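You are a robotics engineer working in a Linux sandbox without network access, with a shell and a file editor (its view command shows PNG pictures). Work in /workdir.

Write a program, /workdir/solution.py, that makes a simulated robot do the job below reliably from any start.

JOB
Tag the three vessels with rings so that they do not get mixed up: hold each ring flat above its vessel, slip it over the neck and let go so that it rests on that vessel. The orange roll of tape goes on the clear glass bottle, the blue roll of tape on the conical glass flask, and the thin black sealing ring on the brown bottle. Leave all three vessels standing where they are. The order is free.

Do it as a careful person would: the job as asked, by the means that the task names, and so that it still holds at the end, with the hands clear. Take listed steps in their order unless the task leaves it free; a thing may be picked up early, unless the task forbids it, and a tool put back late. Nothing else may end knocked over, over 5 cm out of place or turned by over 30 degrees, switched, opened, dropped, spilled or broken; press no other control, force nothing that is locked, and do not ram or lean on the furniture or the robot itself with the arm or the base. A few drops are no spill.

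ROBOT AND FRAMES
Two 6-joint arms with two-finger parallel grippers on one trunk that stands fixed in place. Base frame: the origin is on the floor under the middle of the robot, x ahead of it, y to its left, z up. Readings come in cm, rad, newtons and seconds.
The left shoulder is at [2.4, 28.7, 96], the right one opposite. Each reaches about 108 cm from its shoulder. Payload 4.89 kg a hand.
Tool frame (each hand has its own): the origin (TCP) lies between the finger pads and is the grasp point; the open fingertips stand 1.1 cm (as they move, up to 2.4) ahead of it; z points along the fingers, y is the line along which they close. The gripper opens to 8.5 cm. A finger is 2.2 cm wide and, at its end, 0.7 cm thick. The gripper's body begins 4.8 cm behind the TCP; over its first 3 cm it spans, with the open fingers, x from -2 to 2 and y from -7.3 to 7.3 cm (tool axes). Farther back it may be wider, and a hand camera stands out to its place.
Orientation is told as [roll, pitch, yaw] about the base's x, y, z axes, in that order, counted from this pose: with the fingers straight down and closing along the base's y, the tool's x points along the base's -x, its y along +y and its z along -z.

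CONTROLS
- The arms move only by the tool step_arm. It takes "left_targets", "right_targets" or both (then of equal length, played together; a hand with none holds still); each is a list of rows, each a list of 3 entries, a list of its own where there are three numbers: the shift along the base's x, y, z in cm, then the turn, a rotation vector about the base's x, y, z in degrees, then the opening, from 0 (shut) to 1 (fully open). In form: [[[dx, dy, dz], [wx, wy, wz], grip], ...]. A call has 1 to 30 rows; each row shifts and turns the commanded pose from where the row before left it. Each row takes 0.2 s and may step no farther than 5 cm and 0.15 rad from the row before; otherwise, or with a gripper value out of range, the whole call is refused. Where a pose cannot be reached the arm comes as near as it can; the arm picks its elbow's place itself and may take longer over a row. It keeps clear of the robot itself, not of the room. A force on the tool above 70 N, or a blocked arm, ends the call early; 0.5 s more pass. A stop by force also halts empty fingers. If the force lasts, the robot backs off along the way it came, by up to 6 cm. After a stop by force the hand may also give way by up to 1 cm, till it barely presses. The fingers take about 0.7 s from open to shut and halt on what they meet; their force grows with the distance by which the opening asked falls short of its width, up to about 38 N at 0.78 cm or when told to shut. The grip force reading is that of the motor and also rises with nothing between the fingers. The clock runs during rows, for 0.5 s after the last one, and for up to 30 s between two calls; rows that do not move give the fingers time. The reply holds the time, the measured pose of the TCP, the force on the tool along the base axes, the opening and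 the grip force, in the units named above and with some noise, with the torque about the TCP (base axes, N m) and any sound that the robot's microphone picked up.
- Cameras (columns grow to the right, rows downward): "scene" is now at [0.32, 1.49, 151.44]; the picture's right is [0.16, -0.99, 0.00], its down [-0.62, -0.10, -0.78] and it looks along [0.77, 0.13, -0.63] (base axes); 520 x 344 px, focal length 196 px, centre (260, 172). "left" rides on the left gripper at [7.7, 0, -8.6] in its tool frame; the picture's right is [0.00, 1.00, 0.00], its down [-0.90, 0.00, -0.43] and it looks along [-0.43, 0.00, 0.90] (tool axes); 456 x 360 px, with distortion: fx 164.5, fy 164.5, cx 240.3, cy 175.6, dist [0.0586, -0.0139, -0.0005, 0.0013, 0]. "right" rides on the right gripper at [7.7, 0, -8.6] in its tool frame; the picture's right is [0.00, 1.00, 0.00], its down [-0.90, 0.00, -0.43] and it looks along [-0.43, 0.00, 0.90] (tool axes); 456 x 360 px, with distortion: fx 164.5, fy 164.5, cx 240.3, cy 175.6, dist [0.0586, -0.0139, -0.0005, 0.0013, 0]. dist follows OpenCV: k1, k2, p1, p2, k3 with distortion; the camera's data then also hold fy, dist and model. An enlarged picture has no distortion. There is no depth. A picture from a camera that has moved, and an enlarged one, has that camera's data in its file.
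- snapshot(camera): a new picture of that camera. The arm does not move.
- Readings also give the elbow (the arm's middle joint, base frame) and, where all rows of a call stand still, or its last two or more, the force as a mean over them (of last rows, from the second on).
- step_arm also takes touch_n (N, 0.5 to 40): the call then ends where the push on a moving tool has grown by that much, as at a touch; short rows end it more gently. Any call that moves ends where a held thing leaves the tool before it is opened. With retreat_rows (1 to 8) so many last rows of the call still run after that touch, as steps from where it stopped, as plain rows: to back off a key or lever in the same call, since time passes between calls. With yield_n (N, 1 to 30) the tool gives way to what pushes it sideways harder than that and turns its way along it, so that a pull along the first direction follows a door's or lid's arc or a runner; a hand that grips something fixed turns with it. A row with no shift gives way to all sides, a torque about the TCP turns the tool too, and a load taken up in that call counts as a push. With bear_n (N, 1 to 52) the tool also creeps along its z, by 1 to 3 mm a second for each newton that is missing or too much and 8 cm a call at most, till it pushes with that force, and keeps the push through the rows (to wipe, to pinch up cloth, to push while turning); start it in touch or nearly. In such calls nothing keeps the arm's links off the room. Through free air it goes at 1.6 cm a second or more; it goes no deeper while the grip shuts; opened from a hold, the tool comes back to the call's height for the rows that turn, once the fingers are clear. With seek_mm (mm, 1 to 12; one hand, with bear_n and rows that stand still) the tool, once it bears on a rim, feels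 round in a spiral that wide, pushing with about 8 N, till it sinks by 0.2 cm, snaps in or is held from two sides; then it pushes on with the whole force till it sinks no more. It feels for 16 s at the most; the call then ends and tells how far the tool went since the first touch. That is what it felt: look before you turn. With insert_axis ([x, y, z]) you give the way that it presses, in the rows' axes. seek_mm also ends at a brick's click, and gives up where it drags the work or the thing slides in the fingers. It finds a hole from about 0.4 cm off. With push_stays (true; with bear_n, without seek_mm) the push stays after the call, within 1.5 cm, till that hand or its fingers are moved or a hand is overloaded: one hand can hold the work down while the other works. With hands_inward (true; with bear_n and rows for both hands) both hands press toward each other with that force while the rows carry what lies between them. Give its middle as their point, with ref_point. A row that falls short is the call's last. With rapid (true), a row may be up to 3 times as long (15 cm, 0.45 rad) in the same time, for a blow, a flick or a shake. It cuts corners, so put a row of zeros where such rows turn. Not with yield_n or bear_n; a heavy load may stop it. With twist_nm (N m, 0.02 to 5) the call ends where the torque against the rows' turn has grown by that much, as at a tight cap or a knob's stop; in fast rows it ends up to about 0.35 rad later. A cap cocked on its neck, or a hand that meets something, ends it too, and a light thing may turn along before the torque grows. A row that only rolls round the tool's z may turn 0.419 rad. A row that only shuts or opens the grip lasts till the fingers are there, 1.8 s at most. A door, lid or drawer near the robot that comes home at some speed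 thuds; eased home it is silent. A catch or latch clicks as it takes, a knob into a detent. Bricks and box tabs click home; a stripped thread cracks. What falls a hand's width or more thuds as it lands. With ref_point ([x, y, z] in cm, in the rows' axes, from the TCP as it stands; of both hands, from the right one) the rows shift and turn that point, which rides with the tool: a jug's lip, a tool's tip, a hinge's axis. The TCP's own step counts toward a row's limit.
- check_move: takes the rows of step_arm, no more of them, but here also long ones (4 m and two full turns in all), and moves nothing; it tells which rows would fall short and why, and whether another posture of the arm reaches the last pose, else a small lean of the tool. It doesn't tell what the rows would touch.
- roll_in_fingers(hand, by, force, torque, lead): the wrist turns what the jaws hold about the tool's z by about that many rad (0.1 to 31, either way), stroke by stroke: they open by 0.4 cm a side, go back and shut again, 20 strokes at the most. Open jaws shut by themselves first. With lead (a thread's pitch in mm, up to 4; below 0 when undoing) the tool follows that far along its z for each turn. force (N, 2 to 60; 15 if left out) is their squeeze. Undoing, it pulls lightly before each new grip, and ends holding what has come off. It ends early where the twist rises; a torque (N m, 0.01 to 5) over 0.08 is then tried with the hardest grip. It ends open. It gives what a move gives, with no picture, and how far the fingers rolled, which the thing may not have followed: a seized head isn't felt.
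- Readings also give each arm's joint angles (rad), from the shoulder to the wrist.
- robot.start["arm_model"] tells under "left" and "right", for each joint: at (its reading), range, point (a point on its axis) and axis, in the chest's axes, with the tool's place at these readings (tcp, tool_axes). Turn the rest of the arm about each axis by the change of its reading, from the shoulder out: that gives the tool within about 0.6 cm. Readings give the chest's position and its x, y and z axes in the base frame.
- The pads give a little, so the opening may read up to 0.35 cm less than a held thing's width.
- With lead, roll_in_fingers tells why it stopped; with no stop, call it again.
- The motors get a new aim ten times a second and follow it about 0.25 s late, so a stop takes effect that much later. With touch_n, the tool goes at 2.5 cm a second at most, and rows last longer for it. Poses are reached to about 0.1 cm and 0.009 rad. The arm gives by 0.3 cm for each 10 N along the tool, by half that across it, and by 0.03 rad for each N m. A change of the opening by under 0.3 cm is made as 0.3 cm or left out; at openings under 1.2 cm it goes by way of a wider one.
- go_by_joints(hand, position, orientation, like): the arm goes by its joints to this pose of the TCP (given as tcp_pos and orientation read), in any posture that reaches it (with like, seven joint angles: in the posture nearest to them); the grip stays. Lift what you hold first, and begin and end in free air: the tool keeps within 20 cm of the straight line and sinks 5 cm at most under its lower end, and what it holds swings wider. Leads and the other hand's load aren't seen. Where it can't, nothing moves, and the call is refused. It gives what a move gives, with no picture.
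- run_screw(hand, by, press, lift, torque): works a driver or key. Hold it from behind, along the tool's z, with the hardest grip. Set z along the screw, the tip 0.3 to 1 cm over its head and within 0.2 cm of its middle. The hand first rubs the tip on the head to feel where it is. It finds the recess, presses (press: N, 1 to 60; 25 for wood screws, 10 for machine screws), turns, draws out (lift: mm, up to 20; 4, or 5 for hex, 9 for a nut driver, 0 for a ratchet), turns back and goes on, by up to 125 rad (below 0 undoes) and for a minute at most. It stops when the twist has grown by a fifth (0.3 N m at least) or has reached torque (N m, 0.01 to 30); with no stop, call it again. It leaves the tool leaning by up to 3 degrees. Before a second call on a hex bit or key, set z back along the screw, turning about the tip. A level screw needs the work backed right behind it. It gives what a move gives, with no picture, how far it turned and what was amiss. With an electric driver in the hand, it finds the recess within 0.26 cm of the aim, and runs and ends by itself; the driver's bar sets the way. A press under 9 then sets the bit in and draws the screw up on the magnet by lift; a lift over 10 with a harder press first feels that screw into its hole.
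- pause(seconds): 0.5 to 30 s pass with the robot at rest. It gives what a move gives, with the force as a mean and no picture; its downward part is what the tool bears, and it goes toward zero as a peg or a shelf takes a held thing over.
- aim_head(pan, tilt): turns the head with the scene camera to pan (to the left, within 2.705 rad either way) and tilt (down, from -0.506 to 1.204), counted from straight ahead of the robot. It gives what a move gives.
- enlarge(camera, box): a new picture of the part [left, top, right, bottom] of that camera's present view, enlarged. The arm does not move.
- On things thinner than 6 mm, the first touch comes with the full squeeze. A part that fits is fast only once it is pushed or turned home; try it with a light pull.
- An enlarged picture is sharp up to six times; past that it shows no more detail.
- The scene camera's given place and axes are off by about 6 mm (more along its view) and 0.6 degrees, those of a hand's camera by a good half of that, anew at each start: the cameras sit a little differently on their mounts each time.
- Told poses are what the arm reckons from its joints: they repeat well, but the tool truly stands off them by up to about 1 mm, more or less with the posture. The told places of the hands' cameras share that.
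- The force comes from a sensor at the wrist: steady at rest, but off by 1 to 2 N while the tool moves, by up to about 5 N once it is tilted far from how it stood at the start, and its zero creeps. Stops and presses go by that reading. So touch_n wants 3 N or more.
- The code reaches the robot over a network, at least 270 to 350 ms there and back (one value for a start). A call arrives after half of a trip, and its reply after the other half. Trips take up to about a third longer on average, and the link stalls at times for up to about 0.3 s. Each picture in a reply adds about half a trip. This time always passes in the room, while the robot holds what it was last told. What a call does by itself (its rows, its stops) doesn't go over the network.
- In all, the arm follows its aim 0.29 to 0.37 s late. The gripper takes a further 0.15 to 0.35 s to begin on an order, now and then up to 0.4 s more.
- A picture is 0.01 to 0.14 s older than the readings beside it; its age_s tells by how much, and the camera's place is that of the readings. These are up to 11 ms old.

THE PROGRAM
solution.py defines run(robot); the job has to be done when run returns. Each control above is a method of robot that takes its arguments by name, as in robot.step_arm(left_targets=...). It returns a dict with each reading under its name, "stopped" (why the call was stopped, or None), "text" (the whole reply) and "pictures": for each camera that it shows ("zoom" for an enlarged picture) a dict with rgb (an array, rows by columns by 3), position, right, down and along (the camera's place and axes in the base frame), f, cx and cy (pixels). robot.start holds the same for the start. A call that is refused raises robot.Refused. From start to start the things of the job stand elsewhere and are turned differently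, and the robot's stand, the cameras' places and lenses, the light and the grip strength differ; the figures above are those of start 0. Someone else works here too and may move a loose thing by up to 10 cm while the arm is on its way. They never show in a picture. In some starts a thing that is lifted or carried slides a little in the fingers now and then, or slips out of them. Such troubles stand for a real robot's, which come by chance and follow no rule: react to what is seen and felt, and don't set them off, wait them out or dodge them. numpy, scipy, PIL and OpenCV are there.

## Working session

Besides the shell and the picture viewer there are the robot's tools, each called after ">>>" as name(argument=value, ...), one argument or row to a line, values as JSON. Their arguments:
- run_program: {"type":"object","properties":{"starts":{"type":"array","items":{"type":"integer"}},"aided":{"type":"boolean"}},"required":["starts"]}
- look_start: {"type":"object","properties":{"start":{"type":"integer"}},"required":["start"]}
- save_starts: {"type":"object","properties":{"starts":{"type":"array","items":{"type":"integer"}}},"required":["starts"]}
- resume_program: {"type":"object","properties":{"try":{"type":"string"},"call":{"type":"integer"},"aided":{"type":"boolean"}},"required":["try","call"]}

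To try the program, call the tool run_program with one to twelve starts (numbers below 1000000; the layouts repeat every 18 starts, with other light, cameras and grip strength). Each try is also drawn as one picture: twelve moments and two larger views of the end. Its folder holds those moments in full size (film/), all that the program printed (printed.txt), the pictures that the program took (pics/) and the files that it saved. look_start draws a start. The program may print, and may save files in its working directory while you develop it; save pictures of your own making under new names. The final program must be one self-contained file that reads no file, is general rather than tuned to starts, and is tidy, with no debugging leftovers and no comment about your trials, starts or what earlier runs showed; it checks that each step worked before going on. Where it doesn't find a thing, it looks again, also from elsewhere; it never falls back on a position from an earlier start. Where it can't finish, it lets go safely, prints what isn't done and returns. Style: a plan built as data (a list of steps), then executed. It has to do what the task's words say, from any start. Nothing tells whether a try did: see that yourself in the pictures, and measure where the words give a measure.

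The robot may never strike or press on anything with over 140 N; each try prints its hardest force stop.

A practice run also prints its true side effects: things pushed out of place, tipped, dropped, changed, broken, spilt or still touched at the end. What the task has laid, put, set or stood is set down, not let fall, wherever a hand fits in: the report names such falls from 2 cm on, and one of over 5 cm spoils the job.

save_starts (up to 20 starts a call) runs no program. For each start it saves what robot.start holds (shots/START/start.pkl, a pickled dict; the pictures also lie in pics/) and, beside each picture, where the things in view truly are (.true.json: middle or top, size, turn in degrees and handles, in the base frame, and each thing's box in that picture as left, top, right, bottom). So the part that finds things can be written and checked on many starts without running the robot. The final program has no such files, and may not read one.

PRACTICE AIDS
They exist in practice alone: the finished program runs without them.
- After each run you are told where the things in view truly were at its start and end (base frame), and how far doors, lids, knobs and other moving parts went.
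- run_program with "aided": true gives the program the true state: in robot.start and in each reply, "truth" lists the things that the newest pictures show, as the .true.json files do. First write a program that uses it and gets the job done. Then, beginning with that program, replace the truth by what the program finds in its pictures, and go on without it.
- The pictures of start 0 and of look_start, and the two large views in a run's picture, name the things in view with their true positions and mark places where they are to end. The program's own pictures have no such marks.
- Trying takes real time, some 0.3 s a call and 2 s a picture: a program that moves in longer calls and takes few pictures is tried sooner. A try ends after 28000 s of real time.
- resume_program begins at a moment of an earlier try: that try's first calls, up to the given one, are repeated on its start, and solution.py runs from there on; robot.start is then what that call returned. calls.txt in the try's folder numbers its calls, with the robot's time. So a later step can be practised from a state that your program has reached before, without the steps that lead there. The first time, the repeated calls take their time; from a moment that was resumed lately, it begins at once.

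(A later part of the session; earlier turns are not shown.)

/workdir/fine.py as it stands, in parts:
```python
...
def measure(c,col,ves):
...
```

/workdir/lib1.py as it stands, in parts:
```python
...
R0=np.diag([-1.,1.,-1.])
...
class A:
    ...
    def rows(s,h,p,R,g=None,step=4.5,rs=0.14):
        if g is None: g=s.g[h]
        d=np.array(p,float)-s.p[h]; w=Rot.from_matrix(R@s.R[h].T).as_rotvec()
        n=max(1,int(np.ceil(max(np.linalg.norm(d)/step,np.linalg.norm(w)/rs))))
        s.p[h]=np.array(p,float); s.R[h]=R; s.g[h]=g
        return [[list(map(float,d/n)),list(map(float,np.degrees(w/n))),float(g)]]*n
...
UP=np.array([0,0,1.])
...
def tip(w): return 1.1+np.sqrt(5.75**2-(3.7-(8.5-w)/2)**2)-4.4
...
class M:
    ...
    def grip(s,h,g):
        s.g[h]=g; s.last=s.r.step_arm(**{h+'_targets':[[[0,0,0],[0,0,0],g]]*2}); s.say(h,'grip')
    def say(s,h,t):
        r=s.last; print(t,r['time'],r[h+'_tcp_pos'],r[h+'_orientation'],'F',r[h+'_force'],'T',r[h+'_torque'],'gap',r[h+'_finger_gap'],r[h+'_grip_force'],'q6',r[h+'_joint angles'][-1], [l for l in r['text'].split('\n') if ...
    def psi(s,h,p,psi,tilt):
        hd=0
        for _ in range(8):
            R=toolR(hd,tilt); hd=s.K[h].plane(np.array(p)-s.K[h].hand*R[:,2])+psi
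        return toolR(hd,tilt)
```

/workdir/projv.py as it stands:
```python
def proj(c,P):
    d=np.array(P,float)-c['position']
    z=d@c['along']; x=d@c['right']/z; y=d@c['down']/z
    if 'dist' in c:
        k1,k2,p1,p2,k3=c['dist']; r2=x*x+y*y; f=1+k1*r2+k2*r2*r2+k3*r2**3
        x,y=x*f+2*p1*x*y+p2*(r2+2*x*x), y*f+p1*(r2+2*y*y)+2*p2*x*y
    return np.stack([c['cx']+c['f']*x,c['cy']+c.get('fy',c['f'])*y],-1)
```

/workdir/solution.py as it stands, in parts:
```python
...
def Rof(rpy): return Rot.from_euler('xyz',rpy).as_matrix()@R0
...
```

>>> run_program(
  starts=[1],
  aided=true,
)

```text
start 1: the program ran to its end; ended at 613 s after 494 calls; force stops 0; side effects: tape n27 tipped; picture: runs/007_start1/film.png
truly, at the start (base frame, cm): polyimide tape middle [58.1, -4.3, 90.9], turned -164.0 degrees; di water bottle middle [76.5, -31.6, 98.4], turned -18.0 degrees; blue cleanroom tape middle [59.4, 27.2, 90.9], turned 132.0 degrees; conical flask middle [82.0, -4.5, 97.2], turned -155.0 degrees; vacuum centring ring middle [78.5, -17.8, 90.3], turned -163.0 degrees; anisole bottle middle [76.7, 15.6, 97.2], turned -63.0 degrees
truly, at the end (base frame, cm): polyimide tape middle [76.6, -31.8, 104.2], turned 174.0 degrees; di water bottle middle [76.5, -31.6, 98.4], turned -18.0 degrees; blue cleanroom tape middle [58.4, -16.1, 90.9], turned -26.0 degrees; conical flask middle [82.0, -4.5, 97.2], turned -155.0 degrees; vacuum centring ring middle [78.5, -17.8, 90.3], turned -163.0 degrees; anisole bottle middle [76.7, 15.6, 97.2], turned -63.0 degrees; run sheet of lot A middle [71.0, -52.0, 90.0], its own corners [[59.6, -46.2, 90.0], [61.6, -60.8, 90.0], [82.4, -57.9, 90.1], [80.3, -43.2, 90.0]], 100% lying open; microscope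 middle [110.0, -56.0, 115.0], turned 0.0 degrees; wire bonder plug middle [110.0, -11.9, 97.5], turned 180.0 degrees; microscope objective turret middle [110.0, -57.5, 118.1], turned to 0.0 degrees (shut 0.0, open 240.0); microscope plug middle [115.0, -18.2, 97.5], turned 0.0 degrees; microscope cord middle [115.0, -29.4, 91.3]
truly, parts that move: bonder logbook cover turns from 0 (shut) to 175 (open) degrees: -0 at the start, -0 to -0 on the way, -0 at the end; wire bonder bond lever turns from 0 (shut) to 50 (open) degrees: -0 at the start, -0 to -0 on the way, -0 at the end; wire bonder clamp turns from 0 (shut) to 60 (open) degrees: 0 at the start, 0 to 0 on the way, 0 at the end; microscope objective turret turns from 0 (shut) to 240 (open) degrees: 0 at the start, 0 to 0 on the way, 0 at the end
 -0.9] [0.0, -0.25, -0.06] after [ 0.022 -0.049] tilt [ 0.   -0.01] d 12.29
b 0.1 0 off [0.069 0.101] lip [ 76.57 -31.53] STOP z 0.09 dxy [-0.03 -0.01] [-1.8, -0.5, -0.2] [0.04, -0.23, -0.02] after [0.055 0.095] tilt [-0.   -0.01] d 12.28
b 0.1 60 off [0.085 0.167] lip [ 76.59 -31.54] STOP z 0.08 dxy [0.01 0.01] [-2.1, -0.5, 0.1] [0.0, -0.24, -0.04] after [0.051 0.086] tilt [-0.01 -0.03] d 12.29
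b 0.1 120 off [-0.067  0.077] lip [ 76.59 -31.53] STOP z 0.08 dxy [0.01 0.  ] [-1.8, -0.1, -0.1] [-0.02, -0.24, -0.04] after [-0.082 -0.019] tilt [-0.01 -0.02] d 12.29
b 0.1 180 off [-0.038  0.122] lip [ 76.6  -31.53] STOP z 0.08 dxy [0.   0.03] [-1.6, 0.0, -0.5] [-0.01, -0.26, -0.04] after [-0.083  0.071] tilt [ 0.01 -0.05] d 12.30
b 0.1 240 off [-0.048 -0.069] lip [ 76.56 -31.63] STOP z 0.07 dxy [-0.01  0.02] [-1.9, -0.5, -0.5] [0.04, -0.3, -0.04] after [-0.026 -0.086] tilt [ 0. -0.] d 12.29
b 0.1 300 off [-0.037 -0.124] lip [ 76.6  -31.55] STOP z 0.07 dxy [-0.02  0.  ] [-1.8, -0.2, -0.2] [0.01, -0.25, -0.06] after [-0.055 -0.155] tilt [0.01 0.02] d 12.30
b 0.14 0 off [ 0.124 -0.007] lip [ 76.58 -31.53] STOP z 0.09 dxy [-0.02  0.  ] [-1.7, -0.5, -0.1] [0.03, -0.19, 0.0] after [ 0.107 -0.002] tilt [ 0.   -0.02] d 12.29
b 0.14 60 off [0.115 0.184] lip [ 76.59 -31.55] STOP z 0.07 dxy [-0.01  0.01] [-1.7, -0.2, -0.3] [-0.01, -0.23, -0.05] after [0.088 0.079] tilt [-0.   -0.02] d 12.30
b 0.14 120 off [0.016 0.132] lip [ 76.6  -31.43] STOP z 0.10 dxy [0. 0.] [-1.7, -0.1, -0.5] [0.01, -0.25, -0.06] after [-0.031  0.124] tilt [ 0.   -0.02] d 12.29
b 0.14 180 off [-0.143 -0.029] lip [ 76.58 -31.55] STOP z 0.10 dxy [0. 0.] [-1.6, -0.4, -0.8] [0.02, -0.3, -0.05] after [-0.17  -0.028] tilt [ 0.02 -0.02] d 12.30
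b 0.14 240 off [-0.063 -0.152] lip [ 76.57 -31.55] STOP z 0.08 dxy [-0.02  0.01] [-1.4, -0.1, -0.2] [0.03, -0.22, -0.08] after [-0.067 -0.075] tilt [ 0.01 -0.  ] d 12.29
b 0.14 300 off [ 0.082 -0.138] lip [ 76.59 -31.65] STOP z 0.10 dxy [0.01 0.  ] [-1.7, 0.2, -0.7] [-0.01, -0.24, -0.1] after [ 0.105 -0.133] tilt [ 0.01 -0.03] d 12.29
STOP stopped in row 4 (right hand): the force on the tool changed by as much as was asked; the commanded pose now lies on the row's line, as far along as the tool got
in 610.0 [76.19, -31.78, 109.18] [-0.001, 0.703, -2.913] F [-1.3, 0.2, -0.8] T [-0.03, -0.27, -0.12] gap 6.33 31.9 q6 2.868 []
16.875257103775542
grip 611.7 [76.19, -31.78, 109.18] [-0.001, 0.703, -2.913] F [-1.4, 0.4, -1.0] T [-0.05, -0.21, -0.11] gap 8.51 0.1 q6 2.868 []
```

```bash
cd /workdir; cut -c1-175 runs/007_start1/printed.txt | sed 's/lip \[[^]]*\]//' | head -48
```

```text
grip 16.5 [59.29, 26.99, 92.36] [0.002, 0.698, -2.094] F [-0.5, -0.9, -0.9] T [0.15, -0.04, -0.05] gap 6.44 34.4 q6 2.869 []
over 24.8 [81.81, -4.72, 107.99] [-0.005, 0.698, -2.562] F [-1.4, -0.5, -0.9] T [0.07, -0.15, -0.07] gap 6.44 34.0 q6 2.873 []
f 0 0 off [-0.036 -0.021]  STOP z 0.03 dxy [0. 0.] [-1.4, -0.3, 0.4] [0.04, -0.16, -0.07] after [-0.045 -0.024] tilt [-0. -0.] d 12.17
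f 0.05 0 off [ 0.062 -0.006]  STOP z 0.04 dxy [-0.03 -0.02] [-1.3, -0.4, 0.1] [0.0, -0.11, -0.08] after [ 0.042 -0.012] tilt [ 0.01 -0.  ] d 12.18
f 0.05 60 off [-0.025  0.023]  STOP z 0.05 dxy [-0.03 -0.02] [-1.5, -0.1, 0.0] [0.04, -0.23, -0.09] after [-0.036  0.016] tilt [ 0.01 -0.  ] d 12.18
f 0.05 120 off [-0.01   0.031]  STOP z 0.06 dxy [-0.02  0.  ] [-1.3, -0.6, -0.4] [0.1, -0.19, -0.06] after [-0.019  0.026] tilt [0.01 0.  ] d 12.18
f 0.05 180 off [-0.051 -0.044]  STOP z 0.04 dxy [-0.03  0.01] [-1.4, -0.2, 0.0] [0.03, -0.19, -0.07] after [-0.052 -0.042] tilt [-0. -0.] d 12.18
f 0.05 240 off [-0.021 -0.029]  STOP z 0.04 dxy [-0.01  0.02] [-1.3, -0.1, 0.1] [-0.01, -0.2, -0.1] after [-0.036 -0.034] tilt [-0. -0.] d 12.19
f 0.05 300 off [0.043 0.022]  STOP z 0.05 dxy [-0.02 -0.04] [-1.3, -0.2, -0.4] [0.01, -0.17, -0.1] after [0.029 0.014] tilt [ 0. -0.] d 12.17
f 0.075 0 off [ 0.056 -0.067]  STOP z 0.04 dxy [-0.01 -0.03] [-1.7, 0.0, -0.3] [0.04, -0.19, -0.11] after [ 0.036 -0.063] tilt [ 0.01 -0.01] d 12.18
f 0.075 60 off [0.01  0.045]  STOP z 0.04 dxy [-0.02  0.01] [-1.0, 0.1, 0.2] [-0.01, -0.16, -0.1] after [0.008 0.042] tilt [ 0.01 -0.  ] d 12.19
f 0.075 120 off [-0.023  0.052]  STOP z 0.07 dxy [-0.01 -0.03] [-1.5, -0.1, 0.0] [0.02, -0.2, -0.09] after [-0.032  0.042] tilt [0.01 0.  ] d 12.19
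f 0.075 180 off [-0.082 -0.034]  STOP z 0.05 dxy [0.   0.01] [-1.4, -0.2, -0.4] [0.04, -0.23, -0.07] after [-0.105 -0.044] tilt [ 0.01 -0.  ] d 12.18
f 0.075 240 off [-0.047 -0.11 ]  STOP z 0.05 dxy [ 0.02 -0.02] [-1.4, 0.2, 0.1] [-0.02, -0.21, -0.12] after [-0.053 -0.118] tilt [ 0. -0.] d 12.19
f 0.075 300 off [ 0.022 -0.104]  STOP z 0.05 dxy [-0.01  0.01] [-1.2, 0.1, -0.1] [0.0, -0.2, -0.1] after [ 0.004 -0.117] tilt [0.01 0.01] d 12.18
f 0.1 0 off [0.124 0.019]  STOP z 0.06 dxy [0.03 0.  ] [-1.4, 0.3, -0.5] [-0.04, -0.19, -0.14] after [0.12  0.015] tilt [ 0. -0.] d 12.18
f 0.1 60 off [0.083 0.054]  STOP z 0.06 dxy [0.02 0.03] [-1.4, 0.1, -0.4] [0.01, -0.2, -0.12] after [0.078 0.047] tilt [0.01 0.  ] d 12.17
f 0.1 120 off [-0.065  0.088]  STOP z 0.05 dxy [-0.01  0.  ] [-1.3, 0.0, 0.2] [-0.04, -0.13, -0.12] after [-0.082  0.088] tilt [ 0.01 -0.  ] d 12.20
f 0.1 180 off [-0.111  0.009]  STOP z 0.06 dxy [ 0.01 -0.04] [-1.2, -0.3, 0.0] [0.02, -0.16, -0.08] after [-0.126  0.001] tilt [0.01 0.  ] d 12.20
f 0.1 240 off [-0.058 -0.066]  STOP z 0.06 dxy [-0.01 -0.02] [-1.7, -0.3, -0.2] [0.03, -0.26, -0.11] after [-0.067 -0.103] tilt [ 0.01 -0.  ] d 12.20
f 0.1 300 off [ 0.054 -0.074]  STOP z 0.06 dxy [ 0.   -0.03] [-1.8, -0.1, -0.7] [0.04, -0.22, -0.11] after [ 0.034 -0.072] tilt [ 0.01 -0.  ] d 12.19
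f 0.14 0 off [0.132 0.054]  STOP z 0.05 dxy [-0.02 -0.01] [-1.6, -0.4, -0.1] [0.01, -0.21, -0.09] after [0.13  0.051] tilt [ 0.01 -0.  ] d 12.19
f 0.14 60 off [0.07  0.154]  STOP z 0.04 dxy [ 0.   -0.02] [-0.9, 0.1, -0.4] [-0.02, -0.15, -0.1] after [0.062 0.146] tilt [ 0.01 -0.  ] d 12.18
f 0.14 120 off [-0.047  0.066]  STOP z 0.06 dxy [-0.02  0.01] [-1.4, 0.2, -0.2] [-0.03, -0.21, -0.13] after [-0.051  0.059] tilt [0. 0.] d 12.20
f 0.14 180 off [-0.133 -0.012]  STOP z 0.05 dxy [0.01 0.  ] [-1.6, 0.2, 0.2] [-0.03, -0.2, -0.11] after [-0.149 -0.019] tilt [0.01 0.  ] d 12.21
f 0.14 240 off [-0.023 -0.14 ]  STOP z 0.07 dxy [ 0.   -0.01] [-1.0, 0.2, -0.1] [0.02, -0.25, -0.1] after [-0.023 -0.145] tilt [0.01 0.  ] d 12.20
f 0.14 300 off [ 0.072 -0.117]  STOP z 0.04 dxy [-0.01 -0.03] [-1.6, 0.2, -0.3] [0.02, -0.24, -0.12] after [ 0.064 -0.121] tilt [0.01 0.  ] d 12.19
STOP stopped in row 4 (right hand): the force on the tool changed by as much as was asked; the commanded pose now lies on the row's line, as far along as the tool got
in 294.5 [81.78, -4.67, 106.87] [-0.003, 0.698, -2.562] F [-1.6, -0.2, -0.4] T [0.03, -0.2, -0.09] gap 6.37 31.3 q6 2.873 []
14.565257103775537
grip 296.3 [81.78, -4.67, 106.87] [0.005, 0.695, -2.557] F [-1.5, 0.2, -0.8] T [0.0, -0.2, -0.11] gap 8.51 0.1 q6 2.869 []
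grip 305.2 [57.91, -4.44, 92.37] [-0.005, 0.701, -2.465] F [-1.3, 0.0, -0.5] T [0.03, -0.15, -0.11] gap 6.37 33.8 q6 2.869 []
over 312.3 [76.19, -31.67, 110.34] [-0.001, 0.703, -2.913] F [-1.9, 0.6, -1.3] T [-0.09, -0.28, -0.11] gap 6.37 33.9 q6 2.869 []
b 0 0 off [-0.049 -0.035]  STOP z 0.08 dxy [-0.01  0.01] [-1.8, 0.0, -0.1] [-0.02, -0.29, -0.08] after [-0.047 -0.027] tilt [ 0.   -0.02] d 12.28
b 0.05 0 off [ 0.008 -0.026]  pass z -0.98 dxy [0.05 0.03] [-2.1, -0.1, -1.2] [0.02, -0.3, -0.06] after [0.004 0.008] tilt [ 0.04 -0.05] d 12.29
b 0.05 60 off [0.047 0.006]  pass z -0.91 dxy [-0.03  0.04] [-2.1, 0.6, -1.1] [-0.08, -0.28, -0.09] after [0.061 0.024] tilt [-0.03 -0.02] d 12.28
b 0.05 120 off [-0.012  0.036]  pass z -0.96 dxy [0.03 0.  ] [-2.1, 0.2, -0.9] [-0.04, -0.26, -0.09] after [0.025 0.063] tilt [-0.01 -0.03] d 12.28
b 0.05 180 off [-0.053 -0.039]  STOP z 0.07 dxy [-0.01  0.02] [-2.6, 0.0, 0.1] [0.0, -0.35, -0.11] after [-0.052 -0.031] tilt [-0.01 -0.02] d 12.29
b 0.05 240 off [-0.023 -0.113]  STOP z 0.08 dxy [-0.04  0.03] [-2.1, 0.0, -0.4] [-0.01, -0.33, -0.11] after [-0.008 -0.016] tilt [-0.01 -0.03] d 12.29
b 0.05 300 off [ 0.006 -0.042]  pass z -0.96 dxy [0.01 0.03] [-2.2, 0.5, -1.5] [-0.06, -0.32, -0.08] after [0.005 0.009] tilt [ 0.03 -0.07] d 12.28
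b 0.075 0 off [0.098 0.005]  STOP z 0.08 dxy [0. 0.] [-2.3, 0.1, -0.3] [-0.04, -0.29, -0.1] after [0.145 0.11 ] tilt [-0.02 -0.03] d 12.29
b 0.075 60 off [0.038 0.032]  pass z -0.96 dxy [0.04 0.02] [-2.3, 0.1, -1.3] [-0.05, -0.3, -0.09] after [0.062 0.029] tilt [-0.01 -0.02] d 12.29
b 0.075 120 off [-0.031  0.139]  STOP z 0.09 dxy [-0.02 -0.01] [-2.4, -0.2, -0.1] [-0.02, -0.29, -0.06] after [-0.05   0.174] tilt [ 0.   -0.04] d 12.29
b 0.075 180 off [-0.056  0.13 ]  STOP z 0.12 dxy [-0.01 -0.01] [-1.7, 0.0, -0.2] [-0.03, -0.23, -0.05] after [-0.103  0.067] tilt [ 0.01 -0.04] d 12.29
b 0.075 240 off [-0.019  0.036]  pass z -0.95 dxy [ 0.02 -0.01] [-1.6, -0.2, -1.3] [0.03, -0.24, -0.05] after [0.005 0.005] tilt [-0.01  0.02] d 12.29
b 0.075 300 off [ 0.001 -0.037]  pass z -0.96 dxy [0.03 0.01] [-1.8, -0.1, -0.9] [0.0, -0.25, -0.06] after [ 0.022 -0.049] tilt [ 0.   -0.01] d 12.29
b 0.1 0 off [0.069 0.101]  STOP z 0.09 dxy [-0.03 -0.01] [-1.8, -0.5, -0.2] [0.04, -0.23, -0.02] after [0.055 0.095] tilt [-0.   -0.01] d 12.28
b 0.1 60 off [0.085 0.167]  STOP z 0.08 dxy [0.01 0.01] [-2.1, -0.5, 0.1] [0.0, -0.24, -0.04] after [0.051 0.086] tilt [-0.01 -0.03] d 12.29
```

```bash
cd /workdir; cat > m2.py <<'E'
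class M2(M):
    def __init__(s,robot):
        M.__init__(s,robot); s.cmd={h:s.pose(h) for h in('left','right')}
    def path(s,h,poses,g=None,step=4.5,rs=.14,**k):
        if g is not None: s.g[h]=g
        p,R=s.cmd[h]; rows=[]
        for q,Q in poses:
            d=np.array(q)-p; w=Rot.from_matrix(Q@R.T).as_rotvec()
            n=max(1,int(np.ceil(max(np.linalg.norm(d)/step,np.linalg.norm(w)/rs)-1e-6)))
            rows+=[[list(map(float,d/n)),list(map(float,np.degrees(w/n))),float(s.g[h])]]*n
            p,R=np.array(q,float),Q
        s.cmd[h]=(p,R)
        for i in range(0,len(rows),30):
            s.last=s.r.step_arm(**{h+'_targets':rows[i:i+30]},**k)
            if s.last['stopped']: s.cmd[h]=s.pose(h); break
        return s.last
E
cat lib1.py m2.py fine.py projv.py > base.py; cat base.py > solution.py; cat >> solution.py <<'E'
def run(robot):
    m=M2(robot)
    T={t['name']:t for t in robot.start['truth']}
    m.path('left',[([30,50,125],R0)])
    h='right'; th=np.radians(40); ps=np.radians(20)
    p,_=m.pose(h)
    m.path(h,[(p,m.psi(h,p,a,0)) for a in np.radians([150,100,60,20])]+[([65,-15,122],m.psi(h,[65,-15,122],ps,th))])
    for ring,ves,top,rest,col,ve in (('blue cleanroom tape','conical flask',14.5,9.3,-1,'f'),):
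        w,clr=6.8,.3
        C=np.array(T[ring]['centre']); C[2]=90; V=np.array(T[ves]['centre']); V[2]=90
        R=m.psi(h,C+[0,0,2],ps,th)
        off=np.array([0,0,clr])+1.1*R[:,0]-tip(w)*R[:,2]; offt=R.T@off
        m.path(h,[(C+off+[0,0,20],R),(C+off+[0,0,2],R)],g=1)
        m.path(h,[(C+off,R)],step=.5)
        m.grip(h,0)
        m.path(h,[(C+off+[0,0,19],R)],step=3)
        R=m.psi(h,V+[0,0,20],ps,th); off=R@offt
        m.path(h,[(V+off+[0,0,19],R)],step=3)
        m.path(h,[(V+off+[0,0,top+1.2],R)],step=.5); m.say(h,'over')
        z0=(V+off)[2]+top+.04
        def look():
            z=robot.enlarge(camera=h,box=[180,172,300,266])['pictures']['zoom']; return measure(z,col,ve)
        def centre():
            p=m.pose(h)[0]; m.path(h,[([p[0],p[1],z0+.8],R)],step=.3)
            q=look(); p=m.pose(h)[0]; return np.r_[p[:2]-(q['bot']-q['lip']),z0],q
        def report(tag,P):
            r=m.last; p1=m.pose(h)[0]; q2=look()
            print(tag,'STOP' if r['stopped'] else 'pass',np.round(p1-P,2),r['right_force'],'lip',np.round(q2['lip'],2),'after',np.round(q2['bot']-q2['lip'],3),'tilt',np.round(q2['top']-q2['bot'],2),'d %.2f'%q2['d'])
        hd=np.r_[R[:2,0],0]; hd/=np.linalg.norm(hd); sd=np.cross(UP,hd)
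        for al,dirv,nm in ((8,hd,'h'),(8,-hd,'-h'),(8,sd,'s'),(5,hd,'h'),(5,sd,'s')):
          for err in ((0,0),(.05,0),(0,.05)):
            P,q=centre(); P=P+[err[0],err[1],0]
            def pose(a,out,depth):
                Q=Rot.from_rotvec(np.cross(UP,dirv)*np.radians(a)).as_matrix()
                low=P-off+1.93*dirv
                return low+out*dirv-depth*UP+Q@(P-low),Q@R
            m.path(h,[pose(al,.1,-.4)],step=.3,rs=.04)
            dep=al/40
            seq=[pose(al,.1,dep),pose(al,-.08,dep)]+[pose(a,-.08,dep) for a in np.linspace(al,0,6)[1:]]+[pose(0,-.04,dep+.2),pose(0,0,1)]
            m.path(h,seq,step=.12,touch_n=5)
            txt=m.last['stopped']
            report('dip %d %s %s %s'%(al,nm,err,txt[:18] if txt else ''),P)
        for F in (6,10,15,20):
            for k in range(2):
                P,q=centre()
                m.path(h,[(P+[0,0,.6],R),(P+[0,0,-1],R)],step=.15,touch_n=F); report('push %d'%F,P)
E
```

```text
(no output)
```

>>> run_program(
  starts=[1],
  aided=true,
)

```text
start 1: the program ran to its end; ended at 197 s after 115 calls; force stops 0; side effects: tape n27 is still touched; picture: runs/008_start1/film.png
truly, at the start (base frame, cm): polyimide tape middle [58.1, -4.3, 90.9], turned -164.0 degrees; di water bottle middle [76.5, -31.6, 98.4], turned -18.0 degrees; blue cleanroom tape middle [59.4, 27.2, 90.9], turned 132.0 degrees; conical flask middle [82.0, -4.5, 97.2], turned -155.0 degrees; vacuum centring ring middle [78.5, -17.8, 90.3], turned -163.0 degrees; anisole bottle middle [76.7, 15.6, 97.2], turned -63.0 degrees
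truly, at the end (base frame, cm): polyimide tape middle [58.1, -4.3, 90.9], turned -164.0 degrees; di water bottle middle [76.5, -31.6, 98.4], turned -18.0 degrees; blue cleanroom tape middle [82.4, -5.0, 104.3], turned 103.0 degrees; conical flask middle [82.4, -5.0, 97.3], turned -152.0 degrees; vacuum centring ring middle [78.5, -17.8, 90.3], turned -163.0 degrees; anisole bottle middle [76.7, 15.6, 97.2], turned -63.0 degrees; wire bonder plug middle [110.0, -11.9, 97.5], turned 180.0 degrees; wire bonder cord middle [110.0, -3.1, 91.7]; wire bonder bond lever middle [94.2, 34.0, 101.1], turned to -0.0 degrees (shut 0.0, open 50.0); wire bonder middle [114.5, 23.9, 110.2], turned 180.0 degrees; microscope cord middle [115.0, -29.4, 91.3]; wire bonder clamp middle [111.5, 27.7, 104.1], turned to 0.0 degrees (shut 0.0, open 60.0)
truly, parts that move: bonder logbook cover turns from 0 (shut) to 175 (open) degrees: -0 at the start, -0 to -0 on the way, -0 at the end; wire bonder bond lever turns from 0 (shut) to 50 (open) degrees: -0 at the start, -0 to -0 on the way, -0 at the end; wire bonder clamp turns from 0 (shut) to 60 (open) degrees: 0 at the start, 0 to 0 on the way, 0 at the end
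  0.003] tilt [-0.    0.01] d 12.22
dip 8 -h (0.05, 0) stopped in row 14  STOP [0.19 0.08 0.08] [-1.8, -0.3, -0.1] lip [82.24 -4.27] after [0.002 0.001] tilt [0.02 0.01] d 12.23
dip 8 -h (0, 0.05) stopped in row 8 ( STOP [-0.37 -0.18  0.15] [-1.4, -0.1, -1.3] lip [82.  -4.4] after [-0.802 -0.207] tilt [ 0.22 -0.05] d 10.82
dip 8 s (0, 0) stopped in row 14  STOP [-0.03 -0.14  0.03] [-1.3, 0.5, -0.5] lip [82.01 -4.54] after [-0.011 -0.001] tilt [-0.02  0.01] d 12.21
dip 8 s (0.05, 0) stopped in row 14  STOP [ 0.17 -0.3   0.06] [-1.9, 0.3, -0.7] lip [82.2 -4.8] after [ 0.007 -0.03 ] tilt [0.04 0.07] d 12.20
dip 8 s (0, 0.05) stopped in row 15  STOP [ 0.04 -0.03 -0.  ] [-1.5, -0.1, -0.2] lip [82.37 -4.72] after [-0.027  0.02 ] tilt [-0.01  0.02] d 12.21
dip 5 h (0, 0)  pass [ 0.03 -0.04 -0.99] [-1.7, 0.0, -1.0] lip [82.39 -4.72] after [-0.005  0.001] tilt [0.02 0.01] d 12.20
dip 5 h (0.05, 0) stopped in row 14  STOP [-0.05  0.    0.05] [-0.7, 0.6, -0.4] lip [82.39 -4.81] after [ 0.015 -0.014] tilt [0.   0.01] d 12.19
dip 5 h (0, 0.05)  pass [ 0.03 -0.14 -1.1 ] [-1.8, 0.0, -0.6] lip [82.38 -4.86] after [-0.007 -0.003] tilt [0.02 0.  ] d 12.20
dip 5 s (0, 0) stopped in row 14  STOP [ 0.03 -0.17  0.01] [-1.8, 0.1, -0.4] lip [82.4 -4.9] after [ 0.033 -0.163] tilt [0.   0.01] d 12.21
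dip 5 s (0.05, 0) stopped in row 12  STOP [-0.08 -0.07  0.01] [-1.3, 0.7, -1.1] lip [82.39 -4.98] after [-0.014 -0.024] tilt [0.04 0.06] d 12.19
dip 5 s (0, 0.05) stopped in row 13  STOP [0.04 0.02 0.02] [-1.3, 0.2, -1.3] lip [82.43 -4.89] after [0.11  0.075] tilt [0.04 0.01] d 12.20
push 6 STOP [ 0.09 -0.11  0.03] [-1.3, 0.1, -0.6] lip [82.46 -4.9 ] after [ 0.1   -0.093] tilt [ 0.06 -0.  ] d 12.20
push 6 pass [-0.04  0.01 -1.08] [-1.9, -0.3, -1.2] lip [82.44 -4.9 ] after [-0.008 -0.006] tilt [0.02 0.02] d 12.20
push 10 STOP [-0.08  0.03  0.02] [-1.4, -0.1, -1.5] lip [82.45 -4.9 ] after [0.005 0.01 ] tilt [0.   0.01] d 12.21
push 10 STOP [0.04 0.04 0.02] [-1.1, 0.0, 0.2] lip [82.43 -4.89] after [0.024 0.037] tilt [0.01 0.01] d 12.19
push 15 STOP [ 0.01 -0.06  0.05] [-1.3, 0.3, 0.5] lip [82.43 -4.89] after [ 0.028 -0.062] tilt [0.02 0.01] d 12.20
push 15 STOP [-0.01  0.04  0.02] [-2.1, -0.5, 1.1] lip [82.44 -4.89] after [-0.008  0.033] tilt [0.02 0.02] d 12.19
push 20 STOP [-0.01 -0.04  0.02] [-1.0, 1.0, 0.7] lip [82.44 -4.92] after [-0.002 -0.017] tilt [0.03 0.  ] d 12.19
push 20 pass [ 0.   0.  -1.1] [-1.3, 0.1, -1.3] lip [82.44 -4.9 ] after [-0.201  0.306] tilt [ 0.22 -0.29] d 12.21
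```

```bash
cd /workdir; cat runs/008_start1/printed.txt
```

```text
grip 16.7 [59.25, 27.01, 92.35] [-0.003, 0.694, -2.096] F [0.0, -1.2, -0.6] T [0.19, -0.01, 0.0] gap 6.44 33.6 q6 2.869 []
over 25.0 [81.77, -4.56, 108.0] [-0.004, 0.698, -2.555] F [-1.3, -0.4, -0.9] T [0.05, -0.16, -0.04] gap 6.44 34.0 q6 2.866 []
dip 8 h (0, 0) stopped in row 14  STOP [-0.15 -0.    0.06] [-0.6, 0.0, -0.1] lip [81.9  -4.43] after [-0.002  0.001] tilt [0.01 0.02] d 12.22
dip 8 h (0.05, 0) stopped in row 13  STOP [-0.08 -0.    0.03] [-0.5, 0.2, -0.3] lip [81.93 -4.44] after [-0.001 -0.001] tilt [0.01 0.02] d 12.22
dip 8 h (0, 0.05) stopped in row 13  STOP [-0.03 -0.12  0.02] [-1.2, -0.3, -0.9] lip [81.9  -4.56] after [-0.02  -0.016] tilt [0.06 0.05] d 12.19
dip 8 -h (0, 0) stopped in row 14  STOP [0.04 0.09 0.05] [-1.9, -0.8, 0.2] lip [82.07 -4.28] after [-0.005  0.003] tilt [-0.    0.01] d 12.22
dip 8 -h (0.05, 0) stopped in row 14  STOP [0.19 0.08 0.08] [-1.8, -0.3, -0.1] lip [82.24 -4.27] after [0.002 0.001] tilt [0.02 0.01] d 12.23
dip 8 -h (0, 0.05) stopped in row 8 ( STOP [-0.37 -0.18  0.15] [-1.4, -0.1, -1.3] lip [82.  -4.4] after [-0.802 -0.207] tilt [ 0.22 -0.05] d 10.82
dip 8 s (0, 0) stopped in row 14  STOP [-0.03 -0.14  0.03] [-1.3, 0.5, -0.5] lip [82.01 -4.54] after [-0.011 -0.001] tilt [-0.02  0.01] d 12.21
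dip 8 s (0.05, 0) stopped in row 14  STOP [ 0.17 -0.3   0.06] [-1.9, 0.3, -0.7] lip [82.2 -4.8] after [ 0.007 -0.03 ] tilt [0.04 0.07] d 12.20
dip 8 s (0, 0.05) stopped in row 15  STOP [ 0.04 -0.03 -0.  ] [-1.5, -0.1, -0.2] lip [82.37 -4.72] after [-0.027  0.02 ] tilt [-0.01  0.02] d 12.21
dip 5 h (0, 0)  pass [ 0.03 -0.04 -0.99] [-1.7, 0.0, -1.0] lip [82.39 -4.72] after [-0.005  0.001] tilt [0.02 0.01] d 12.20
dip 5 h (0.05, 0) stopped in row 14  STOP [-0.05  0.    0.05] [-0.7, 0.6, -0.4] lip [82.39 -4.81] after [ 0.015 -0.014] tilt [0.   0.01] d 12.19
dip 5 h (0, 0.05)  pass [ 0.03 -0.14 -1.1 ] [-1.8, 0.0, -0.6] lip [82.38 -4.86] after [-0.007 -0.003] tilt [0.02 0.  ] d 12.20
dip 5 s (0, 0) stopped in row 14  STOP [ 0.03 -0.17  0.01] [-1.8, 0.1, -0.4] lip [82.4 -4.9] after [ 0.033 -0.163] tilt [0.   0.01] d 12.21
dip 5 s (0.05, 0) stopped in row 12  STOP [-0.08 -0.07  0.01] [-1.3, 0.7, -1.1] lip [82.39 -4.98] after [-0.014 -0.024] tilt [0.04 0.06] d 12.19
dip 5 s (0, 0.05) stopped in row 13  STOP [0.04 0.02 0.02] [-1.3, 0.2, -1.3] lip [82.43 -4.89] after [0.11  0.075] tilt [0.04 0.01] d 12.20
push 6 STOP [ 0.09 -0.11  0.03] [-1.3, 0.1, -0.6] lip [82.46 -4.9 ] after [ 0.1   -0.093] tilt [ 0.06 -0.  ] d 12.20
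push 6 pass [-0.04  0.01 -1.08] [-1.9, -0.3, -1.2] lip [82.44 -4.9 ] after [-0.008 -0.006] tilt [0.02 0.02] d 12.20
push 10 STOP [-0.08  0.03  0.02] [-1.4, -0.1, -1.5] lip [82.45 -4.9 ] after [0.005 0.01 ] tilt [0.   0.01] d 12.21
push 10 STOP [0.04 0.04 0.02] [-1.1, 0.0, 0.2] lip [82.43 -4.89] after [0.024 0.037] tilt [0.01 0.01] d 12.19
push 15 STOP [ 0.01 -0.06  0.05] [-1.3, 0.3, 0.5] lip [82.43 -4.89] after [ 0.028 -0.062] tilt [0.02 0.01] d 12.20
push 15 STOP [-0.01  0.04  0.02] [-2.1, -0.5, 1.1] lip [82.44 -4.89] after [-0.008  0.033] tilt [0.02 0.02] d 12.19
push 20 STOP [-0.01 -0.04  0.02] [-1.0, 1.0, 0.7] lip [82.44 -4.92] after [-0.002 -0.017] tilt [0.03 0.  ] d 12.19
push 20 pass [ 0.   0.  -1.1] [-1.3, 0.1, -1.3] lip [82.44 -4.9 ] after [-0.201  0.306] tilt [ 0.22 -0.29] d 12.21
```

```bash
cd /workdir; cat base.py > solution.py; cat >> solution.py <<'E'
def run(robot):
    m=M2(robot)
    T={t['name']:t for t in robot.start['truth']}
    for h,n,w,z in (('right','conical flask',3.7,104.5+.9),('right','conical flask',3.4,103.2+.9),('right','di water bottle',3.7,106.8+.9),('left','polyimide tape',6.8,92.2),('left','anisole bottle',2.6,105.2)):
        C=np.array(T[n]['centre']); C[2]=z
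        p=m.cmd[h][0]
        m.path(h,[([p[0],p[1],113],R0),([C[0],C[1],113],R0)],g=min(1,(w+1.2)/8.5))
        m.path(h,[(C,R0)],step=2)
        out=[]
        for yaw in (range(0,64,4) if n!='conical flask' or w>3.5 else range(0,40,8)):
            R=Rof([0,0,np.radians(yaw)])
            m.path(h,[(C,R)])
            m.last=robot.step_arm(**{h+'_targets':[[[0,0,0],[0,0,0],max(0,(w-1.3)/8.5)]]*3})
            g=m.last[h+'_finger_gap']; f=m.last[h+'_grip_force']
            t=[t for t in m.last['truth'] if t['name']==n]
            print(n,yaw,g,f,t and (t[0]['yaw'],t[0]['centre']))
            m.last=robot.step_arm(**{h+'_targets':[[[0,0,0],[0,0,0],m.g[h]]]*2})
        m.path(h,[([C[0],C[1],113],R)])
        if n=='di water bottle': m.path(h,[([50,-35,120],R0)])
E
```

```text
(no output)
```

>>> run_program(
  starts=[0],
  aided=true,
)

```text
start 0: the program ran to its end; ended at 405 s after 223 calls; force stops 0; side effects: none; picture: runs/009_start0/film.png
truly, at the start (base frame, cm): polyimide tape middle [60.8, 6.4, 90.9], turned 167.0 degrees; di water bottle middle [69.8, -19.9, 98.4], turned -178.0 degrees; blue cleanroom tape middle [65.3, 28.5, 90.9], turned 145.0 degrees; conical flask middle [73.3, -7.6, 97.2], turned 30.0 degrees; vacuum centring ring middle [71.0, -28.6, 90.3], turned 78.0 degrees; anisole bottle middle [72.1, 13.6, 97.2], turned -93.0 degrees; run sheet of lot A middle [71.0, -42.0, 90.0], its own corners [[59.6, -36.2, 90.0], [61.6, -50.8, 90.0], [82.4, -47.9, 90.1], [80.4, -33.2, 90.0]], 100% lying open
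truly, at the end (base frame, cm): polyimide tape middle [60.8, 6.4, 90.9], turned 167.0 degrees; di water bottle middle [69.8, -19.9, 98.4], turned -178.0 degrees; blue cleanroom tape middle [65.3, 28.5, 90.9], turned 145.0 degrees; conical flask middle [73.3, -7.7, 97.2], turned 30.0 degrees; vacuum centring ring middle [71.0, -28.6, 90.3], turned 78.0 degrees; anisole bottle middle [72.1, 13.6, 97.2], turned -93.0 degrees; run sheet of lot A middle [71.0, -42.0, 90.0], its own corners [[59.6, -36.2, 90.0], [61.6, -50.8, 90.0], [82.4, -47.9, 90.1], [80.4, -33.2, 90.0]], 100% lying open; wire bonder bond lever middle [94.2, 44.0, 101.1], turned to -0.0 degrees (shut 0.0, open 50.0); bonder logbook cover middle [70.1, 49.6, 91.0], turned to -0.0 degrees (shut 0.0, open 175.0); bonder logbook middle [70.1, 50.0, 90.5], turned -100.0 degrees; wire bonder plug middle [110.0, -1.9, 97.5], turned 180.0 degrees; wire bonder cord middle [110.0, 6.9, 91.7]
truly, parts that move: bonder logbook cover turns from 0 (shut) to 175 (open) degrees: -0 at the start, -0 to -0 on the way, -0 at the end; wire bonder bond lever turns from 0 (shut) to 50 (open) degrees: -0 at the start, -0 to -0 on the way, -0 at the end
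 [69.8, -19.9, 98.4])
di water bottle 16 3.67 37.8 (-178.0, [69.8, -19.9, 98.4])
di water bottle 20 3.67 37.3 (-178.0, [69.8, -19.9, 98.4])
di water bottle 24 3.67 37.8 (-178.0, [69.8, -19.9, 98.4])
di water bottle 28 3.63 37.7 (-178.0, [69.8, -19.9, 98.4])
di water bottle 32 3.59 37.7 (-178.0, [69.8, -19.9, 98.4])
di water bottle 36 3.51 37.7 (-178.0, [69.8, -19.9, 98.4])
di water bottle 40 3.51 37.9 (-178.0, [69.8, -19.9, 98.4])
di water bottle 44 3.59 37.7 (-178.0, [69.8, -19.9, 98.4])
di water bottle 48 3.63 37.8 (-178.0, [69.8, -19.9, 98.4])
di water bottle 52 3.67 37.6 (-178.0, [69.8, -19.9, 98.4])
di water bottle 56 3.67 37.9 (-178.0, [69.8, -19.9, 98.4])
di water bottle 60 3.67 38.0 (-178.0, [69.8, -19.9, 98.4])
polyimide tape 0 6.63 37.1 (167.0, [60.8, 6.4, 91.0])
polyimide tape 4 6.51 32.8 (167.0, [60.8, 6.4, 91.0])
polyimide tape 8 6.36 36.8 (167.0, [60.8, 6.4, 91.0])
polyimide tape 12 6.36 37.5 (167.0, [60.8, 6.4, 91.0])
polyimide tape 16 6.51 33.1 (167.0, [60.8, 6.4, 91.0])
polyimide tape 20 6.63 37.3 (167.0, [60.8, 6.4, 91.0])
polyimide tape 24 6.71 37.9 (168.0, [60.8, 6.4, 91.0])
polyimide tape 28 6.75 37.4 (168.0, [60.8, 6.4, 91.0])
polyimide tape 32 6.79 37.6 (167.0, [60.8, 6.4, 91.0])
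polyimide tape 36 6.75 37.9 (167.0, [60.8, 6.4, 91.0])
polyimide tape 40 6.71 38.2 (167.0, [60.8, 6.4, 91.0])
polyimide tape 44 6.63 37.5 (167.0, [60.8, 6.4, 91.0])
polyimide tape 48 6.51 33.6 (167.0, [60.8, 6.4, 91.0])
polyimide tape 52 6.36 36.7 (167.0, [60.8, 6.4, 91.0])
polyimide tape 56 6.36 37.3 (167.0, [60.8, 6.4, 91.0])
polyimide tape 60 6.51 33.9 (167.0, [60.8, 6.4, 91.0])
anisole bottle 0 2.57 37.7 (-93.0, [72.1, 13.6, 97.3])
anisole bottle 4 2.57 37.4 (-93.0, [72.1, 13.6, 97.3])
anisole bottle 8 2.54 37.7 (-93.0, [72.1, 13.6, 97.3])
anisole bottle 12 2.57 37.5 (-93.0, [72.1, 13.6, 97.3])
anisole bottle 16 2.57 37.6 (-93.0, [72.1, 13.6, 97.3])
anisole bottle 20 2.57 37.9 (-93.0, [72.1, 13.6, 97.3])
anisole bottle 24 2.57 37.9 (-93.0, [72.1, 13.6, 97.3])
anisole bottle 28 2.57 37.6 (-93.0, [72.1, 13.6, 97.3])
anisole bottle 32 2.57 37.3 (-93.0, [72.1, 13.6, 97.3])
anisole bottle 36 2.57 37.7 (-93.0, [72.1, 13.6, 97.3])
anisole bottle 40 2.57 37.7 (-93.0, [72.1, 13.6, 97.3])
anisole bottle 44 2.57 37.7 (-93.0, [72.1, 13.6, 97.3])
anisole bottle 48 2.57 38.0 (-93.0, [72.1, 13.6, 97.3])
anisole bottle 52 2.54 37.7 (-93.0, [72.1, 13.6, 97.3])
anisole bottle 56 2.57 37.7 (-93.0, [72.1, 13.6, 97.3])
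anisole bottle 60 2.57 37.9 (-93.0, [72.1, 13.6, 97.3])
```

```bash
cd /workdir; cat runs/009_start0/printed.txt | head -40
```

```text
conical flask 0 3.74 37.8 (30.0, [73.3, -7.6, 97.3])
conical flask 4 3.74 38.2 (30.0, [73.3, -7.6, 97.3])
conical flask 8 3.71 37.9 (30.0, [73.3, -7.6, 97.3])
conical flask 12 3.67 37.9 (30.0, [73.3, -7.6, 97.3])
conical flask 16 3.63 37.4 (30.0, [73.3, -7.6, 97.3])
conical flask 20 3.71 37.3 (30.0, [73.3, -7.6, 97.3])
conical flask 24 3.71 37.8 (30.0, [73.3, -7.6, 97.3])
conical flask 28 3.74 38.2 (30.0, [73.3, -7.6, 97.3])
conical flask 32 3.74 37.7 (30.0, [73.3, -7.6, 97.3])
conical flask 36 3.74 37.8 (30.0, [73.3, -7.6, 97.3])
conical flask 40 3.71 38.2 (30.0, [73.3, -7.6, 97.3])
conical flask 44 3.63 37.6 (30.0, [73.3, -7.6, 97.3])
conical flask 48 3.67 37.5 (30.0, [73.3, -7.7, 97.3])
conical flask 52 3.71 37.3 (30.0, [73.3, -7.7, 97.3])
conical flask 56 3.74 37.6 (30.0, [73.3, -7.6, 97.3])
conical flask 60 3.74 37.8 (30.0, [73.3, -7.7, 97.3])
conical flask 0 3.71 38.3 (30.0, [73.3, -7.6, 97.3])
conical flask 8 3.67 37.3 (30.0, [73.3, -7.6, 97.3])
conical flask 16 3.59 38.3 (30.0, [73.3, -7.6, 97.3])
conical flask 24 3.71 38.4 (30.0, [73.3, -7.7, 97.3])
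conical flask 32 3.71 37.7 (30.0, [73.3, -7.7, 97.3])
di water bottle 0 3.51 37.8 (-178.0, [69.8, -19.9, 98.4])
di water bottle 4 3.55 38.0 (-178.0, [69.8, -19.9, 98.4])
di water bottle 8 3.59 37.4 (-178.0, [69.8, -19.9, 98.4])
di water bottle 12 3.63 38.1 (-178.0, [69.8, -19.9, 98.4])
di water bottle 16 3.67 37.8 (-178.0, [69.8, -19.9, 98.4])
di water bottle 20 3.67 37.3 (-178.0, [69.8, -19.9, 98.4])
di water bottle 24 3.67 37.8 (-178.0, [69.8, -19.9, 98.4])
di water bottle 28 3.63 37.7 (-178.0, [69.8, -19.9, 98.4])
di water bottle 32 3.59 37.7 (-178.0, [69.8, -19.9, 98.4])
di water bottle 36 3.51 37.7 (-178.0, [69.8, -19.9, 98.4])
di water bottle 40 3.51 37.9 (-178.0, [69.8, -19.9, 98.4])
di water bottle 44 3.59 37.7 (-178.0, [69.8, -19.9, 98.4])
di water bottle 48 3.63 37.8 (-178.0, [69.8, -19.9, 98.4])
di water bottle 52 3.67 37.6 (-178.0, [69.8, -19.9, 98.4])
di water bottle 56 3.67 37.9 (-178.0, [69.8, -19.9, 98.4])
di water bottle 60 3.67 38.0 (-178.0, [69.8, -19.9, 98.4])
polyimide tape 0 6.63 37.1 (167.0, [60.8, 6.4, 91.0])
polyimide tape 4 6.51 32.8 (167.0, [60.8, 6.4, 91.0])
polyimide tape 8 6.36 36.8 (167.0, [60.8, 6.4, 91.0])
```

```bash
cd /workdir; cat > exp_head.py <<'E'
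def setup(robot,ring,ves,top,col,ve,h='right',ps=25):
    m=M2(robot)
    T={t['name']:t for t in robot.start['truth']}
    o='left' if h=='right' else 'right'
    m.path(o,[([30,50 if o=='left' else -50,125],R0)])
    th=np.radians(40); sg=np.sign(ps); ps=np.radians(ps)
    p,_=m.pose(h)
    m.path(h,[(p,m.psi(h,p,a,0)) for a in sg*np.radians([150,100,60,25])]+[([65,p[1],122],m.psi(h,[65,p[1],122],ps,th))])
    w,clr=6.8,.3
    C=np.array(T[ring]['centre']); C[2]=90; V=np.array(T[ves]['centre']); V[2]=90
    R=m.psi(h,C+[0,0,2],ps,th)
    off=np.array([0,0,clr])+1.1*R[:,0]-tip(w)*R[:,2]; offt=R.T@off
    m.path(h,[(C+off+[0,0,20],R),(C+off+[0,0,2],R)],g=1)
    m.path(h,[(C+off,R)],step=.5)
    m.grip(h,0)
    m.path(h,[(C+off+[0,0,19],R)],step=3)
    R=m.psi(h,V+[0,0,20],ps,th); off=R@offt
    m.path(h,[(V+off+[0,0,19],R)],step=3)
    m.path(h,[(V+off+[0,0,top+1.2],R)],step=.5)
    return m,R,offt,V+[0,0,top+.04]
def Rz(a): return Rot.from_euler('z',a,degrees=True).as_matrix()
def yaws(r,ring,ves):
    T={t['name']:t for t in r['truth']}
    if ring in T and ves in T: return 'yaw %d %d rel %d ves %s t%d ring z %.1f t%d'%(T[ring]['yaw'],T[ves]['yaw'],(T[ring]['yaw']-T[ves]['yaw']+7)%15-7,T[ves]['centre'][:2],T[ves]['tilt'],T[ring]['foot_top_z'][0],T[ring]['tilt'])
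E
cat base.py exp_head.py > solution.py; cat >> solution.py <<'E'
def run(robot):
    ring,ves,h='blue cleanroom tape','conical flask','right'
    m,Rb,offt,L=setup(robot,ring,ves,14.5,-1,'f')
    def look():
        r=robot.enlarge(camera=h,box=[180,172,300,266]); return measure(r['pictures']['zoom'],-1,'f'),r
    for tw in np.arange(0,30,1.):
        R=Rz(tw-5)@Rb; off=R@offt
        m.path(h,[(L+off+[0,0,1.2],R),(L+off+[0,0,.8],R)],step=.3)
        q,_=look(); L=np.r_[m.pose(h)[0][:2]-(q['bot']-q['lip'])-off[:2],L[2]]
        hd=np.r_[R[:2,0],0]; dirv=hd/np.linalg.norm(hd)
        def pose(a,out,depth):
            Q=Rot.from_rotvec(np.cross(UP,dirv)*np.radians(a)).as_matrix()
            low=L+1.9*dirv
            return low+out*dirv-depth*UP+Q@(L+off-low),Q@R
        al=5; dep=.17
        seq=[pose(al,.08,-.3),pose(al,.08,dep),pose(al,-.06,dep)]+[pose(a,-.06,dep) for a in np.linspace(al,0,4)[1:]]+[pose(0,-.03,dep+.2),pose(0,0,1)]
        m.path(h,seq,step=.12,touch_n=8)
        r=m.last; q2,r2=look()
        print(tw,'STOP' if r['stopped'] else 'pass',np.round(m.pose(h)[0]-L-off,2),r['right_force'],'after',np.round(q2['bot']-q2['lip'],3),'tilt',np.round(q2['top']-q2['bot'],2),yaws(r2,ring,ves))
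        p=m.cmd[h][0]; m.path(h,[([p[0],p[1],L[2]+off[2]+1],m.cmd[h][1])],step=.3)
E
```

```text
(no output)
```

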